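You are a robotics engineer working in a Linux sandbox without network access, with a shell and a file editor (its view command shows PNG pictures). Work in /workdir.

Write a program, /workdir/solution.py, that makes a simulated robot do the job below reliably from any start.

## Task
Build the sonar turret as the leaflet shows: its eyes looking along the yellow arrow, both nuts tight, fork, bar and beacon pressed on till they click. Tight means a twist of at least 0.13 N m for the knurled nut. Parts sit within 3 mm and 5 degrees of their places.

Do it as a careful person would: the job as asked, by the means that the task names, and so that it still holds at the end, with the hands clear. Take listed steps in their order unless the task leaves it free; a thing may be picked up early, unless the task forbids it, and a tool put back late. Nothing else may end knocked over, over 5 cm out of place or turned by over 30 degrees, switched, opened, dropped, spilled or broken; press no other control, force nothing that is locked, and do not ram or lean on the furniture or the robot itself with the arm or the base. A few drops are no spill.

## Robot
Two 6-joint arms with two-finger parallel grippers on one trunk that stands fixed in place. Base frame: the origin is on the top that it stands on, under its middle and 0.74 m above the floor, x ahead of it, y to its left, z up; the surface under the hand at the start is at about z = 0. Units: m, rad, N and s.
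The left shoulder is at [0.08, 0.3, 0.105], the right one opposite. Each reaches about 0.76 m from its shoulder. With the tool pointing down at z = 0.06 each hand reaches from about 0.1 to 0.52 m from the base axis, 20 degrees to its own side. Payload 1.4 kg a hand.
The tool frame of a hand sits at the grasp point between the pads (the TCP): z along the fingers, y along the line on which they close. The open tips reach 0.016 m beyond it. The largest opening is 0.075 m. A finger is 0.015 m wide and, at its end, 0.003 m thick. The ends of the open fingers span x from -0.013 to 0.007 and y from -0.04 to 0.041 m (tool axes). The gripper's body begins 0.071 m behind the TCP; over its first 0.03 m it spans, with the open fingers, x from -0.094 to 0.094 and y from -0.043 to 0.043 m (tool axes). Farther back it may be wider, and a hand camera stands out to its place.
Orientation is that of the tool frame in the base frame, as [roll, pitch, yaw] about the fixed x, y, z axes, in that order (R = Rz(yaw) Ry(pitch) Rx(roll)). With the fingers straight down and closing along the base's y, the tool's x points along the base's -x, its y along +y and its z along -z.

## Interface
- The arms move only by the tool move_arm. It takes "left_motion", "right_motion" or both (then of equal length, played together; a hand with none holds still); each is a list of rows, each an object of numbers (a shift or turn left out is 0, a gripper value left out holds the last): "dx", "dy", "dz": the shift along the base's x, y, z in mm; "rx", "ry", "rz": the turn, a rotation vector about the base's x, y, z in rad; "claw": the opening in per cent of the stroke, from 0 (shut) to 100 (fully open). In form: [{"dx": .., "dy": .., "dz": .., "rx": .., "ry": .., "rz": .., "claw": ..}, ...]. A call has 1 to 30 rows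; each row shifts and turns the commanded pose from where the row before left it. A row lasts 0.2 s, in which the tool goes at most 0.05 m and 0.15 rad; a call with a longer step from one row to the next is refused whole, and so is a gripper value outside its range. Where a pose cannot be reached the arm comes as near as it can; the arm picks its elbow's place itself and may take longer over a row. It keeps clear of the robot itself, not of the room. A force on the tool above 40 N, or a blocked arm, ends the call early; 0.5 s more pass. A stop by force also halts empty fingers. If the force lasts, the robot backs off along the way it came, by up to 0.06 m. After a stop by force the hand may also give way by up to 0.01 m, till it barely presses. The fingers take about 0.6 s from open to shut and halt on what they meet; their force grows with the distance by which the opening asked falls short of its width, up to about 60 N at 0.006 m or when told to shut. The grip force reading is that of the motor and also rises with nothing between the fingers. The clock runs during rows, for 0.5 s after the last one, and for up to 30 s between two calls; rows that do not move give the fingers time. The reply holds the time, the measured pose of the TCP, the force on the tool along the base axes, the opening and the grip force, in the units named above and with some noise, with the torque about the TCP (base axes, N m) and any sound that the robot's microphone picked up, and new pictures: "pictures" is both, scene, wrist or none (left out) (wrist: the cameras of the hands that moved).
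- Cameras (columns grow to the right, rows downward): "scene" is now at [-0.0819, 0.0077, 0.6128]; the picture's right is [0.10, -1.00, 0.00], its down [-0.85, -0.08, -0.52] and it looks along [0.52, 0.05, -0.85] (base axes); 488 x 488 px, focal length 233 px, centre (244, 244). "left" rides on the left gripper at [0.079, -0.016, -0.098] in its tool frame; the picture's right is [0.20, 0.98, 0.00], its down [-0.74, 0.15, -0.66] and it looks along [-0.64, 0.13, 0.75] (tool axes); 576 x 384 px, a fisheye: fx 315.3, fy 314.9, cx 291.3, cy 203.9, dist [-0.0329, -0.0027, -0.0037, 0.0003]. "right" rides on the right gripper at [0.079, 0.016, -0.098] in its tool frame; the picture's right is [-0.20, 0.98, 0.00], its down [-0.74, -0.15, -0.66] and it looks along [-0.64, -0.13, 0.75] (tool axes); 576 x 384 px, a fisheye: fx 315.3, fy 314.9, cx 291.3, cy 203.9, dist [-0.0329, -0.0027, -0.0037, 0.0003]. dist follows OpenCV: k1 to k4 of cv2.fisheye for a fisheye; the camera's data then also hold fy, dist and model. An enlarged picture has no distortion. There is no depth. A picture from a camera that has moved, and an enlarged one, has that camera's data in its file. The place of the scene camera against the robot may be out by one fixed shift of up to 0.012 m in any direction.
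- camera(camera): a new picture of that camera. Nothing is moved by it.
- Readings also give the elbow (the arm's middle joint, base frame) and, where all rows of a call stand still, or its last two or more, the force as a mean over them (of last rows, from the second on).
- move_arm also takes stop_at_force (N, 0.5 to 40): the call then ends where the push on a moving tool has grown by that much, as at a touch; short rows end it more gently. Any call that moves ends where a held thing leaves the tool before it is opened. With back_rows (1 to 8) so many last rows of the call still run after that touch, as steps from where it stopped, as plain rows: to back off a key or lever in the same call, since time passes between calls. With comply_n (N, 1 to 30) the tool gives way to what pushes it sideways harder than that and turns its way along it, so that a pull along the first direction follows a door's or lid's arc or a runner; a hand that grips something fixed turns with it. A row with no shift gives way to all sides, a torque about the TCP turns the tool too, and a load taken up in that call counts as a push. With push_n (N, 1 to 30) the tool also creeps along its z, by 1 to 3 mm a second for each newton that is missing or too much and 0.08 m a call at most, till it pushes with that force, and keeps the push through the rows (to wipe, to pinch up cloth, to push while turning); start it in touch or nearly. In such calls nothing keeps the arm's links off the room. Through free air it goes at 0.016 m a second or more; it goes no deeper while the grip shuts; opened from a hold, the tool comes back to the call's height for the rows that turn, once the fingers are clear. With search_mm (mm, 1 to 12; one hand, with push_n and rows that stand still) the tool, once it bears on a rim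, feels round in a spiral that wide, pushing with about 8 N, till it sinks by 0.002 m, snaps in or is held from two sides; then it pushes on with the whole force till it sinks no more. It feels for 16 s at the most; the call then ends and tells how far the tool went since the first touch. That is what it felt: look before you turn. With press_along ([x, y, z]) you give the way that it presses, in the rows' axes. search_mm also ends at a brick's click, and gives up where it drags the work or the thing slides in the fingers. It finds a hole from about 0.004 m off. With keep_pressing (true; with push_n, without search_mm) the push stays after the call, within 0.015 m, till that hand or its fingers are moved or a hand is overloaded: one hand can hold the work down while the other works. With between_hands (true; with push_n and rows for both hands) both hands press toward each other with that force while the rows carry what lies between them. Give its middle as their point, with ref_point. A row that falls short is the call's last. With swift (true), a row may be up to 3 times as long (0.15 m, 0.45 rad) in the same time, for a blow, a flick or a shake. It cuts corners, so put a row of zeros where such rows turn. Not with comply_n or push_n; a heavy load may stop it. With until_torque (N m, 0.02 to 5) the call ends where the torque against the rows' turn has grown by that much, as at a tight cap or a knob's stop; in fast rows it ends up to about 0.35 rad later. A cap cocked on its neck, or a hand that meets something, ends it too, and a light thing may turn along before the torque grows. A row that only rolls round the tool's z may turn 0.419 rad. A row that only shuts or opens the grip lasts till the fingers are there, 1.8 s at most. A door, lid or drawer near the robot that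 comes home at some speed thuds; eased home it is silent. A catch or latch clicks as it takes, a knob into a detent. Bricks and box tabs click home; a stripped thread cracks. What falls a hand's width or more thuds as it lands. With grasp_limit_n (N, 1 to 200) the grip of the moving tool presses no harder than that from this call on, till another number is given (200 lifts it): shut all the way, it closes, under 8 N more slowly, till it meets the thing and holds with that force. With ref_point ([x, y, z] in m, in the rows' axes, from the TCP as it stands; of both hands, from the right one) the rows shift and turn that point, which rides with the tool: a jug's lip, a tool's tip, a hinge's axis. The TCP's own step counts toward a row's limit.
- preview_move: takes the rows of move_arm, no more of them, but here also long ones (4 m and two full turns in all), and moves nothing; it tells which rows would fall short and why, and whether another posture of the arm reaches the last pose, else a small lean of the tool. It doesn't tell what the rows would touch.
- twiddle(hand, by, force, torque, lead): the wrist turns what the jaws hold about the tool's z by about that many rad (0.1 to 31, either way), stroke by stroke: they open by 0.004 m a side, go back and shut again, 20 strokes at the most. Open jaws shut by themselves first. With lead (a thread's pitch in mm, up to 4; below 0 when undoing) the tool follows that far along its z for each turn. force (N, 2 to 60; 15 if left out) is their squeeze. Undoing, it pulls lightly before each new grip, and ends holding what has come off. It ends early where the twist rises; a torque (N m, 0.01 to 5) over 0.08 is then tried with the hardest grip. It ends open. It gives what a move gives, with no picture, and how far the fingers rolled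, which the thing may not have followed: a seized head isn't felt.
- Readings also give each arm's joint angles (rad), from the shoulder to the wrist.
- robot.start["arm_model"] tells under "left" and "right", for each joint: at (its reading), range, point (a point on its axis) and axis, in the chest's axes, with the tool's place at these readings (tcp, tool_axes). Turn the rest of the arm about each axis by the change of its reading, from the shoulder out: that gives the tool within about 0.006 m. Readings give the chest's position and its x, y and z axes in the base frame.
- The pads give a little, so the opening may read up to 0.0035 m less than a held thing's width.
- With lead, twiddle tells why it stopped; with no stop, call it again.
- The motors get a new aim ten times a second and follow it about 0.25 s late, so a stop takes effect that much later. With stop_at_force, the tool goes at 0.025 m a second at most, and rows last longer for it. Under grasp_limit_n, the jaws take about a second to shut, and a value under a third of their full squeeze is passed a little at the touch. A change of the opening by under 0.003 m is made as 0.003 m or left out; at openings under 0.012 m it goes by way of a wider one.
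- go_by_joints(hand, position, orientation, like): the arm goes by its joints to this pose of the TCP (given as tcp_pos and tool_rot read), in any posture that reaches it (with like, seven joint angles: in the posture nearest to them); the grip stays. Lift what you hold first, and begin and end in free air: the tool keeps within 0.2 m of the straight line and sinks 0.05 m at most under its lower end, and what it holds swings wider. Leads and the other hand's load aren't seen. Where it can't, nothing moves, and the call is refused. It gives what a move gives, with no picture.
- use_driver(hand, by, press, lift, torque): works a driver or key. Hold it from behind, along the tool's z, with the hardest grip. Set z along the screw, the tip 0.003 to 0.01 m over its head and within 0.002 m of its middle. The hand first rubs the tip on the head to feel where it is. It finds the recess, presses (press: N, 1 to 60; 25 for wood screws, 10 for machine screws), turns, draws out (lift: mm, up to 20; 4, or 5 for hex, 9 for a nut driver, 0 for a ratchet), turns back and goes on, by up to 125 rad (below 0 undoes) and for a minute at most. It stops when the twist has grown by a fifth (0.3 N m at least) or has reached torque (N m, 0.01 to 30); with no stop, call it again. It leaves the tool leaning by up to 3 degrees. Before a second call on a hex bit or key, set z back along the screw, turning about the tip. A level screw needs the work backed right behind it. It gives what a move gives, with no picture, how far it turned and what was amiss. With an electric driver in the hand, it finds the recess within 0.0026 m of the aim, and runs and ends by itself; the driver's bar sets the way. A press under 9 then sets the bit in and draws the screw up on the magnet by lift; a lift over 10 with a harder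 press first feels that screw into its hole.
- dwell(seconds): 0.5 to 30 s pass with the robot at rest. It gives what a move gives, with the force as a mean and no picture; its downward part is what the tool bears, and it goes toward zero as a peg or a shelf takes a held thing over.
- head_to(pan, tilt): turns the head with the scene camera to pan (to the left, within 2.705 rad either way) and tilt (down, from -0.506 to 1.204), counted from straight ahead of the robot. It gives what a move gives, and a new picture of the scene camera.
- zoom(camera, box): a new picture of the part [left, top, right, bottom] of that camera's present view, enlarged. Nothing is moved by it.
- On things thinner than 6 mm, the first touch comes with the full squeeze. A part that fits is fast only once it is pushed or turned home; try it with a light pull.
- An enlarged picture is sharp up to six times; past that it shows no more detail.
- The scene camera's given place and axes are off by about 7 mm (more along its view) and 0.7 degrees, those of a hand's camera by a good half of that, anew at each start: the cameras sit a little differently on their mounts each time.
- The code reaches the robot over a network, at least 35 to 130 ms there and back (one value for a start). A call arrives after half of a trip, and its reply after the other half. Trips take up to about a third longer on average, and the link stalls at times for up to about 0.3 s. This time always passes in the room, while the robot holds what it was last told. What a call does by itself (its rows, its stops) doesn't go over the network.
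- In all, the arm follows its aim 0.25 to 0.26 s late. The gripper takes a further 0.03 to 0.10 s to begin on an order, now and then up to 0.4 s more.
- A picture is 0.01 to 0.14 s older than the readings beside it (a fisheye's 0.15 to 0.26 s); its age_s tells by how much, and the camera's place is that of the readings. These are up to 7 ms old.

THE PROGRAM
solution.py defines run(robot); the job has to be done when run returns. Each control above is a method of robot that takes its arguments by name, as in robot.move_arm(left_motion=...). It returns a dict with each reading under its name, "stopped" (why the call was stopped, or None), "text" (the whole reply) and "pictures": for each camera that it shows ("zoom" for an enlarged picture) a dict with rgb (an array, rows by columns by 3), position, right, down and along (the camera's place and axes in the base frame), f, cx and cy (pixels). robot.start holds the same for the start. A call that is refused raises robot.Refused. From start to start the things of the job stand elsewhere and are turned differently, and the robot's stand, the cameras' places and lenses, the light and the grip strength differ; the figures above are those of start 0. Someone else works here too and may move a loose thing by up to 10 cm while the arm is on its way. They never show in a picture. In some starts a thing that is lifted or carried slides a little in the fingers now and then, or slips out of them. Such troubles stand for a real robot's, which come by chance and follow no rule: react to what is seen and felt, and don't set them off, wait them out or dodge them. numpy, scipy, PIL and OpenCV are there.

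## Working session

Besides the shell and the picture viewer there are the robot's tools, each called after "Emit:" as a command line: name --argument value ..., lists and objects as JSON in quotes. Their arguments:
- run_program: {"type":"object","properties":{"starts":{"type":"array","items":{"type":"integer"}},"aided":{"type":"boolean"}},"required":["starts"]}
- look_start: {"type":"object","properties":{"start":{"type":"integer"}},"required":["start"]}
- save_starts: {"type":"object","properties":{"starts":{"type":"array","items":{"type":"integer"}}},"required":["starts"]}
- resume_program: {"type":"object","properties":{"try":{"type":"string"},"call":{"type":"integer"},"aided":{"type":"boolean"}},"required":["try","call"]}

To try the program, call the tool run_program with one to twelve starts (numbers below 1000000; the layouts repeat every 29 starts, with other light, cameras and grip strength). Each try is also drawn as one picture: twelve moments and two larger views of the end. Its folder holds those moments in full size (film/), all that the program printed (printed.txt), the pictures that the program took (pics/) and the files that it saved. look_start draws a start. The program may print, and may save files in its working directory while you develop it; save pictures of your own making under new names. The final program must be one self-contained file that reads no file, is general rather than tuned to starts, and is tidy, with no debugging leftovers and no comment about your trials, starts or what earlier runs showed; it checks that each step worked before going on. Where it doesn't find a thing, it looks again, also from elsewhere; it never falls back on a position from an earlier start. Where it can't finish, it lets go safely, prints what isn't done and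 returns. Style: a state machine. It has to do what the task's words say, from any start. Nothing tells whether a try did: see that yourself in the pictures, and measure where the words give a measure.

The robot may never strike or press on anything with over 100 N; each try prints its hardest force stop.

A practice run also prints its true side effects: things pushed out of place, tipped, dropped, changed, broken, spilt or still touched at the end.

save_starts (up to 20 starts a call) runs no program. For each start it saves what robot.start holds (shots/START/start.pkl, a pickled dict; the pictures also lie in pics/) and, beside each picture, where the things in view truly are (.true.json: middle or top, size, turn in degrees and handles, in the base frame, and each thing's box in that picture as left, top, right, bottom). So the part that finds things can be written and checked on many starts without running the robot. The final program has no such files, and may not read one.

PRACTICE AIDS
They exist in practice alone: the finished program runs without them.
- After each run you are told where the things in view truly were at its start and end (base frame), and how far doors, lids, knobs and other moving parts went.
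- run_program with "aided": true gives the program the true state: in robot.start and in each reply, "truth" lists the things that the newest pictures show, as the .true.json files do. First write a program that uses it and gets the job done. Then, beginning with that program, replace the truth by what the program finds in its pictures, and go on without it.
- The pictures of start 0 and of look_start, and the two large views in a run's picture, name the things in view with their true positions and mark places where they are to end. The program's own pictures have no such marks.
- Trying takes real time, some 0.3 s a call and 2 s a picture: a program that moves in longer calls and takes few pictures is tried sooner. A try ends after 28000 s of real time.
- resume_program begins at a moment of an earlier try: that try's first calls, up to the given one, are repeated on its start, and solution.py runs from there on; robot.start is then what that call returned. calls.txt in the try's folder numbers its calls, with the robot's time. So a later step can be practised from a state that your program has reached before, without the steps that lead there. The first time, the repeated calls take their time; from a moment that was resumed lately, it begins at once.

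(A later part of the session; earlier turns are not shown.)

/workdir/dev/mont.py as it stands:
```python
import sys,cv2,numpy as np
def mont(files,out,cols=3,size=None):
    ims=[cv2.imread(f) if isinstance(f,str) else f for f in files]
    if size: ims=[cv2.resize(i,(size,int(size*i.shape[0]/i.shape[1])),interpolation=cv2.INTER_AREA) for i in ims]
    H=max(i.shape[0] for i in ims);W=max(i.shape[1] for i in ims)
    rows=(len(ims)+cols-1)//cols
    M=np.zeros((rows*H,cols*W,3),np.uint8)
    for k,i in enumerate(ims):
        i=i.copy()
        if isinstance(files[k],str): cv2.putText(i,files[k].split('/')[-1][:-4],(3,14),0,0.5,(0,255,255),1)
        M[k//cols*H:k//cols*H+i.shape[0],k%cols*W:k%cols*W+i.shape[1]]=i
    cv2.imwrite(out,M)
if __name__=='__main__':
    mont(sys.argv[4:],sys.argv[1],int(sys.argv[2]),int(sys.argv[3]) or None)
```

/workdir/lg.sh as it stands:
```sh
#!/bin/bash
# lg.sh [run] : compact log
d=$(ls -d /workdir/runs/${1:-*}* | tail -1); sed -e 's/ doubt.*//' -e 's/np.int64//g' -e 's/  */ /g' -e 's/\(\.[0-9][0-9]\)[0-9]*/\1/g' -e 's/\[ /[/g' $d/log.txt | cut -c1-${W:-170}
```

View /workdir/pics/m.png

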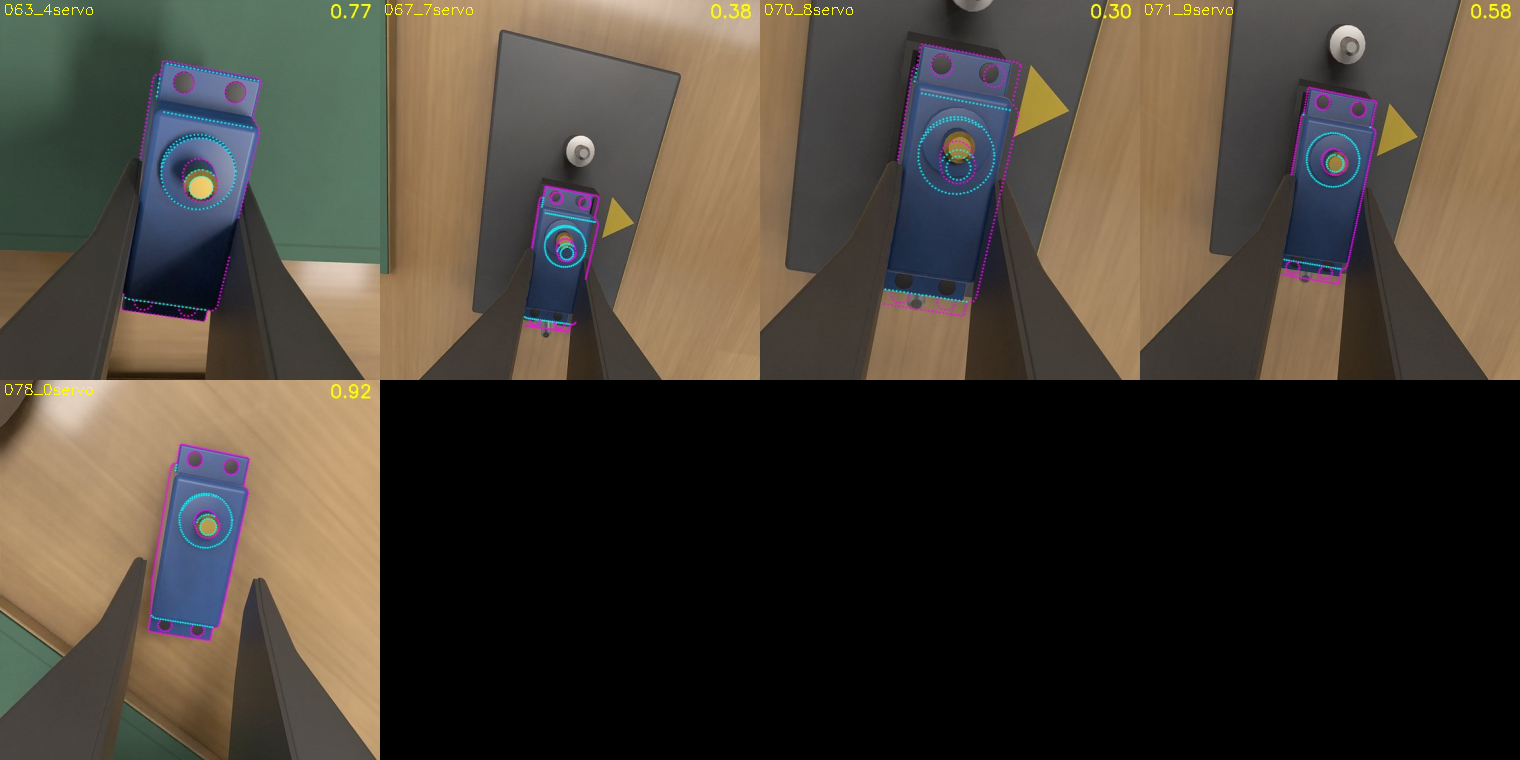

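```bash
cd /workdir; W=130 ./lg.sh 046_start0 | sed -n 114,145p; echo; W=130 ./lg.sh 046_start4 | sed -n '/fetch the beacon/,$p' | head -90
```

```text
[133] see nut 0.75 e [-1.73 0.88 -0.69 -0.16 2.27 -2.94]
[133] identify nut True [527. 241. 11.] up[0. 0.01 1. ] yaw 2
[133] == fetch the first nut t=167 cpu=19
[133] plan 0.38 left (2, 46) toolz [0.25 -0.05 -0.97] stops 0
[135] see nut 0.74 e [-0.45 2.05 0.09 -0.77 -0.44 -1.73]
[135] identify nut True [527. 241. 11.] up[0. 0. 1.] yaw 2
[138] see nut 0.72 e [-0.71 0.67 0.47 0.41 0.15 1.27]
[142] shut 19.8/19.5
[143] == deliver the first nut t=178 cpu=20
[144] see nut 0.63 e [-0.12 -0.17 -0.02 -4.65 7.1 0.3 ]
[145] move_arm {} stopped in row 6 (left hand): the held thing left the tool; the commanded pose is now the measured one []
[145] PRINT deliver: the left arm was stopped: stopped in row 6 (left hand): the held thing left the tool; the commanded pose is n
[145] == recover the first nut t=180 cpu=21
[148] == search the first nut t=183 cpu=21
[156] find nut [419. 322. 11.] up[0.04 0. 1. ] yaw 0
[156] find nut [445. 111. 11.] up[0.07 0.01 1. ] yaw 2
[156] find fork [283. 193. 26.] up[-0.11 0.9 -0.43] yaw -152
[156] find sensor [213. 54. 23.] up[-0.02 1. 0.08] yaw 166
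[156] find bar [265. -132. 11.] up[0.01 -0.02 1. ] yaw 36
[156] find beacon [189. 243. 10.] up[-0.05 0.99 -0.09] yaw 21
[156] == fetch the first nut t=186 cpu=23
[156] plan 0.28 left (0, 0) toolz [0.04 0. -1. ] stops 0
[159] see nut 0.68 e [-1.38 1.37 1.98 0.35 2.47 -4. ]
[159] identify nut True [418. 323. 12.] up[0. 0.01 1. ] yaw 0
[161] see nut 0.67 e [-0.72 0.39 0.05 -0.1 0. -2.21]
[165] shut 19.1/19.5
[166] == deliver the first nut t=202 cpu=25
[167] see nut 0.66 e [-0.13 -0.26 -0.03 -0.09 0.02 0.09]
[169] see foot 0.88 e [1. -0.02 0.49 0.12 -0.3 -0.09]
[169] see plate 0.94 e [-0.39 0.17 0.6 0.02 -0.21 -0.24]
[169] == insert the first nut t=204 cpu=25
[169] offer toolz [0. 0.02 -1. ] q [0.2 0.05 0.33 1.17 0.02 0.05]

[523] == fetch the beacon t=894 cpu=49
[523] plan 5.34 left (3, 34) toolz [0.14 -0.14 -0.98] stops 36
[525] move_arm {} None ['left hand out of reach, approached as far as the arm can: row 23 (row 23: the arm would meet the other ar
[526] see beacon 0.78 e [-0.41 -1.63 -0.6 0.22 -0.63 0.18]
[526] identify beacon True [165. -171. 9.] up[0.08 1. -0.06] yaw 43
[527] move_arm {} None ['left hand out of reach, approached as far as the arm can: row 1 (row 1: the arm would meet the other arm;
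[528] move_arm {} None ['left hand out of reach, approached as far as the arm can: row 1 (row 1: the arm would meet the other arm;
[529] see beacon 0.78 e [0.74 0.84 -0.19 1.29 -1.35 -0.12]
[530] move_arm {} None ['left hand out of reach, approached as far as the arm can: row 1 (row 1: the arm would meet the other arm;
[531] move_arm {} None ['left hand out of reach, approached as far as the arm can: row 1 (row 1: the arm would meet the other arm;
[532] move_arm {} None ['left hand out of reach, approached as far as the arm can: row 1 (row 1: the arm would meet the other arm;
[533] PRINT fetch: the left fingers closed to 0 mm, not 18 mm
[533] == recover the beacon t=909 cpu=51
[536] == fetch the beacon t=912 cpu=51
[536] plan 5.62 left (2, 34) toolz [0.14 -0.15 -0.98] stops 36
[538] move_arm {} None ['left hand out of reach, approached as far as the arm can: row 1 (row 1: the arm would meet the other arm;
[539] see beacon 0.79 e [-1.28 -0.43 0.21 2.89 -3.09 -0.34]
[539] identify beacon True [165. -171. 9.] up[0.08 1. -0.06] yaw 43
[540] move_arm {} None ['left hand out of reach, approached as far as the arm can: row 1 (row 1: the arm would meet the other arm;
[541] move_arm {} None ['left hand out of reach, approached as far as the arm can: row 1 (row 1: the arm would meet the other arm;
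[542] see beacon 0.78 e [0.01 -0. -0.02 1.73 -1.87 -0.18]
[543] move_arm {} None ['left hand out of reach, approached as far as the arm can: row 1 (row 1: the arm would meet the other arm;
[544] move_arm {} None ['left hand out of reach, approached as far as the arm can: row 1 (row 1: the arm would meet the other arm;
[545] move_arm {} None ['left hand out of reach, approached as far as the arm can: row 1 (row 1: the arm would meet the other arm;
[546] PRINT fetch: the left fingers closed to 0 mm, not 18 mm
[546] == recover the beacon t=921 cpu=53
[549] == fetch the beacon t=925 cpu=53
[549] plan 5.84 left (1, 34) toolz [0.14 -0.15 -0.98] stops 36
[551] move_arm {} None ['left hand out of reach, approached as far as the arm can: row 1 (row 1: the arm would meet the other arm;
[551] PRINT fetch: the left arm fell short
[551] == recover the beacon t=928 cpu=54
[552] == fetch the beacon t=929 cpu=54
[552] plan 5.84 left (0, 34) toolz [0.14 -0.15 -0.98] stops 36
[553] move_arm {} None ['left hand out of reach, approached as far as the arm can: row 1 (row 1: the arm would meet the other arm;
[553] PRINT fetch: the left arm fell short
[553] == recover the beacon t=931 cpu=56
[554] == fetch the beacon t=932 cpu=56
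[554] plan 5.97 left (4, 32) toolz [0.31 -0.33 -0.89] stops 36
[555] move_arm {} None ['left hand out of reach, approached as far as the arm can: row 1 (row 1: the arm would meet the other arm;
[555] PRINT fetch: the left arm fell short
[555] == recover the beacon t=934 cpu=57
[556] == fetch the beacon t=936 cpu=57
[556] plan 5.97 left (5, 32) toolz [0.31 -0.33 -0.89] stops 36
[557] move_arm {} None ['left hand out of reach, approached as far as the arm can: row 1 (row 1: the arm would meet the other arm;
[557] PRINT fetch: the left arm fell short
[557] == recover the beacon t=938 cpu=59
[558] == fetch the beacon t=939 cpu=59
[558] plan 6.20 left (3, 31) toolz [0.39 -0.41 -0.83] stops 36
[559] move_arm {} None ['left hand out of reach, approached as far as the arm can: row 1 (row 1: the arm would meet the other arm;
[559] PRINT fetch: the left arm fell short
[559] == recover the beacon t=941 cpu=60
[560] == fetch the beacon t=942 cpu=60
[560] plan 6.20 left (2, 31) toolz [0.39 -0.41 -0.83] stops 36
[561] move_arm {} None ['left hand out of reach, approached as far as the arm can: row 1 (row 1: the arm would meet the other arm;
[561] PRINT fetch: the left arm fell short
[561] == recover the beacon t=944 cpu=62
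[562] == fetch the beacon t=946 cpu=62
[562] plan 7.43 left (5, 35) toolz [-0.13 -0.23 -0.96] stops 36
[564] see beacon 0.76 e [0.37 -0.09 0.59 3.23 -3.13 -0. ]
[564] identify beacon True [165. -171. 9.] up[0.08 1. -0.06] yaw 43
[567] see beacon 0.73 e [-0.89 -0.54 -0.33 2.34 -1.31 -0.25]
[571] shut 15.4/17.5
[572] == deliver the beacon t=956 cpu=64
[573] see beacon 0.72 e [-1.04 1.04 -0.82 -1.59 -2.33 0.4 ]
[573] set_down beacon [288. 87. 21.] up[0.26 0.96 -0.05] yaw -31 toolz [-0.09 0.01 -1. ]
[581] see beacon 0.79 e [1.7 0.98 -1.32 1.93 3.89 -0.57]
[581] identify beacon True [290. 88. 20.] up[0.26 0.97 -0.04] yaw -31
[581] == fetch the beacon t=968 cpu=64
[581] plan 0.95 left (3, 39) toolz [0.22 0.36 -0.91] stops 0
[585] see beacon 0.82 e [0.27 0.95 -0.03 2.34 3.06 0.23]
[585] identify beacon True [290. 89. 20.] up[0.26 0.96 -0.05] yaw -31
[588] see beacon 0.78 e [0.52 0.09 -1.58 0.57 0.21 0.63]
[591] shut 16.6/17.5
[592] == deliver the beacon t=980 cpu=65
[593] see beacon 0.76 e [0.07 -0.2 -1.04 0.45 -0.12 0.61]
[595] see fork 0.83 e [-1.82 -0.38 -0.36 0.04 0.18 0.06]
[595] see bar 0.92 e [0.54 0.23 -0.08 -0.12 0. 0.22]
[595] == insert the beacon t=986 cpu=66
[595] offer toolz [0.9 0.23 -0.38] q [0.35 -0.81 1.08 0.08 -0.11 -0.01]
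[597] see fork 0.82 e [-1.68 0.61 -0.85 -0.01 0.23 0.05]
[597] see bar 0.90 e [0.88 0.52 0.54 -0.06 0.04 -0.04]
[597] see beacon 0.83 e [0.45 0.2 0.18 0.22 -0.18 -0.65]
[597] inspect True [0.67 -1.82 15.49 -0.58 -0.52 0. ]
[600] wiggle [1.12 1.08 0.61 0.37 -0.24 0. ]
[601] see fork 0.77 e [-1.85 0.55 -0.68 0.04 0.45 -0.3 ]
[601] see bar 0.92 e [-0.24 0.58 -0.11 0.11 0.01 1.02]
[601] see beacon 0.86 e [0.1 0.01 -0.03 0.11 -0.34 -0.03]
[601] inspect True [1.02 -0.7 1.47 -0.1 -0.47 0. ]
[604] == fasten the beacon t=1001 cpu=66
[605] see fork 0.78 e [-1.79 0.61 0.08 0.08 -0.18 1.34]
```

```bash
cd /workdir; W=210 ./lg.sh 046_start8 | sed -n '/fetch the bar/,$p' | grep -v 'see ' | awk '!s[substr($0,6,90)]++' | head -50; grep -h "out of reach" runs/046_start8/log.txt | head -1;  grep -h "out of reach" runs/046_start4/log.txt | head -1
```

```text
[472] == fetch the bar t=854 cpu=47
[472] plan 12.85 left (4, 18) toolz [0.63 -0.38 -0.68] stops 72
[476] identify bar True [87. 166. 12.] up[0.02 -0. -1. ] yaw -121
[477] move_arm {} None ["left hand out of reach, approached as far as the arm can: row 1 (row 1: the arm would meet the robot's body; short by 0.00 m and 0.0 rad)"]
[483] PRINT fetch: the left fingers closed to 0 mm, not 62 mm
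[483] == recover the bar t=872 cpu=49
[486] == fetch the bar t=875 cpu=49
[486] plan 12.89 left (6, 18) toolz [0.61 -0.37 -0.71] stops 72
[490] identify bar True [88. 166. 12.] up[0.01 -0. -1. ] yaw -120
[497] == recover the bar t=888 cpu=51
[500] == fetch the bar t=891 cpu=51
[500] plan 12.89 left (7, 18) toolz [0.61 -0.36 -0.71] stops 72
[505] identify bar True [88. 167. 11.] up[0.01 -0. -1. ] yaw -120
[512] PRINT fetch: the left fingers closed to 1 mm, not 62 mm
[512] == recover the bar t=904 cpu=52
[515] == fetch the bar t=908 cpu=52
[515] plan 13.25 left (5, 18) toolz [0.61 -0.36 -0.71] stops 72
[526] == recover the bar t=920 cpu=54
[529] == fetch the bar t=924 cpu=54
[529] plan 15.31 left (7, 27) toolz [-0.34 0.18 -0.92] stops 72
[533] identify bar True [87. 167. 11.] up[0.01 0. -1. ] yaw -120
[539] shut 60.8/62.0
[540] == deliver the bar t=940 cpu=56
[541] set_down bar [317. 418. 8.] up[0. -1. -0.] yaw -60 toolz [0.66 0.39 -0.65]
[548] identify bar True [317. 419. 8.] up[-0. -1. -0.02] yaw -61
[548] == fetch the bar t=954 cpu=57
[548] plan 7.26 left (8, 0) toolz [-0.02 -0.01 -1. ] stops 72
[551] identify bar True [318. 420. 9.] up[-0.01 -1. -0.01] yaw -59
[558] PRINT fetch: the left fingers closed to 0 mm, not 16 mm
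[558] == recover the bar t=970 cpu=58
[561] == fetch the bar t=973 cpu=58
[561] plan 7.32 left (8, 24) toolz [0.04 0.03 -1. ] stops 72
[567] find bar [332. 429. 8.] up[-0.01 1. -0.01] yaw -60
[568] identify bar True [332. 429. 9.] up[-0.01 1. -0. ] yaw -60
[568] == fetch the bar t=979 cpu=60
[568] plan 2.75 left (6, 6) toolz [0.61 0.36 -0.7 ] stops 0
[571] identify bar True [331. 429. 9.] up[-0.01 1. -0. ] yaw -60
[577] shut 61.2/62.0
[578] == deliver the bar t=992 cpu=61
[581] == insert the bar t=999 cpu=61
[581] offer toolz [0.34 0.55 -0.77] q [-0.98 0.16 0.29 1.38 0.68 1.11]
[583] inspect True [-0.1 2.26 16.02 3.57 -0.06 -0.05]
[586] wiggle [-0.06 -1.48 4.35 -0.87 -0.15 -0.68]
[587] inspect True [0. -1.11 4.51 -0.89 -0.28 -0.73]
[589] inspect True [-0.56 -0.47 13.03 -0.27 -0.24 -0.46]
[592] wiggle [0.08 -0.28 3.95 -0.19 0.26 -0.79]
[593] inspect True [-0.07 -0.24 4.31 -0.24 0.3 -0.7 ]
[595] inspect True [-0.32 -0.52 13.68 -0.27 -0.29 -0.17]
[598] wiggle [-0.15 -0.1 0.82 0.3 0.18 -0.09]
[599] inspect True [0.04 -0.33 1.27 0.21 0.13 -0.09]
[477] move_arm {} None ["left hand out of reach, approached as far as the arm can: row 1 (row 1: the arm would meet the robot's body; short by 0.004 m and 0.0 rad)"]
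[525] move_arm {} None ['left hand out of reach, approached as far as the arm can: row 23 (row 23: the arm would meet the other arm; short by 0.042 m and 0.0 rad)']
```

```bash
cd /workdir; W=150 ./lg.sh 046_start8 | sed -n '/^\[548\] == fetch/,/^\[568\] id/p' ; ./fm.sh 046_start8 4 380 '47[69]*bar*' '48[01]*bar*' '55*bar*' '56*bar*'; cat fm.sh
```

```text
[548] == fetch the bar t=954 cpu=57
[548] plan 7.26 left (8, 0) toolz [-0.02 -0.01 -1. ] stops 72
[551] see bar 0.71 e [1.59 1.77 0.77 1.06 -0.97 1.72]
[551] identify bar True [318. 420. 9.] up[-0.01 -1. -0.01] yaw -59
[554] see bar 0.65 e [0.89 1.4 0.06 1.41 -2.8 0.38]
[558] PRINT fetch: the left fingers closed to 0 mm, not 16 mm
[558] == recover the bar t=970 cpu=58
[561] == fetch the bar t=973 cpu=58
[561] plan 7.32 left (8, 24) toolz [0.04 0.03 -1. ] stops 72
[566] see bar 0.45 e [0.43 -0.88 -2.33 -1.93 2.24 -1.25]
[567] find bar [332. 429. 8.] up[-0.01 1. -0.01] yaw -60
[568] see bar 0.88 e [-0.34 0.21 0.67 -0.22 0.37 -0.06]
[568] identify bar True [332. 429. 9.] up[-0.01 1. -0. ] yaw -60
#!/bin/bash
# fm.sh run cols size pattern...
r=$1;c=$2;s=$3;shift 3
f=();for p in "$@"; do f+=($(ls /workdir/runs/$r/fits/$p)); done
python /workdir/dev/mont.py /workdir/pics/m.png $c $s "${f[@]}"ls: cannot access '/workdir/runs/046_start8/fits/48[01]*bar*': No such file or directory
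```

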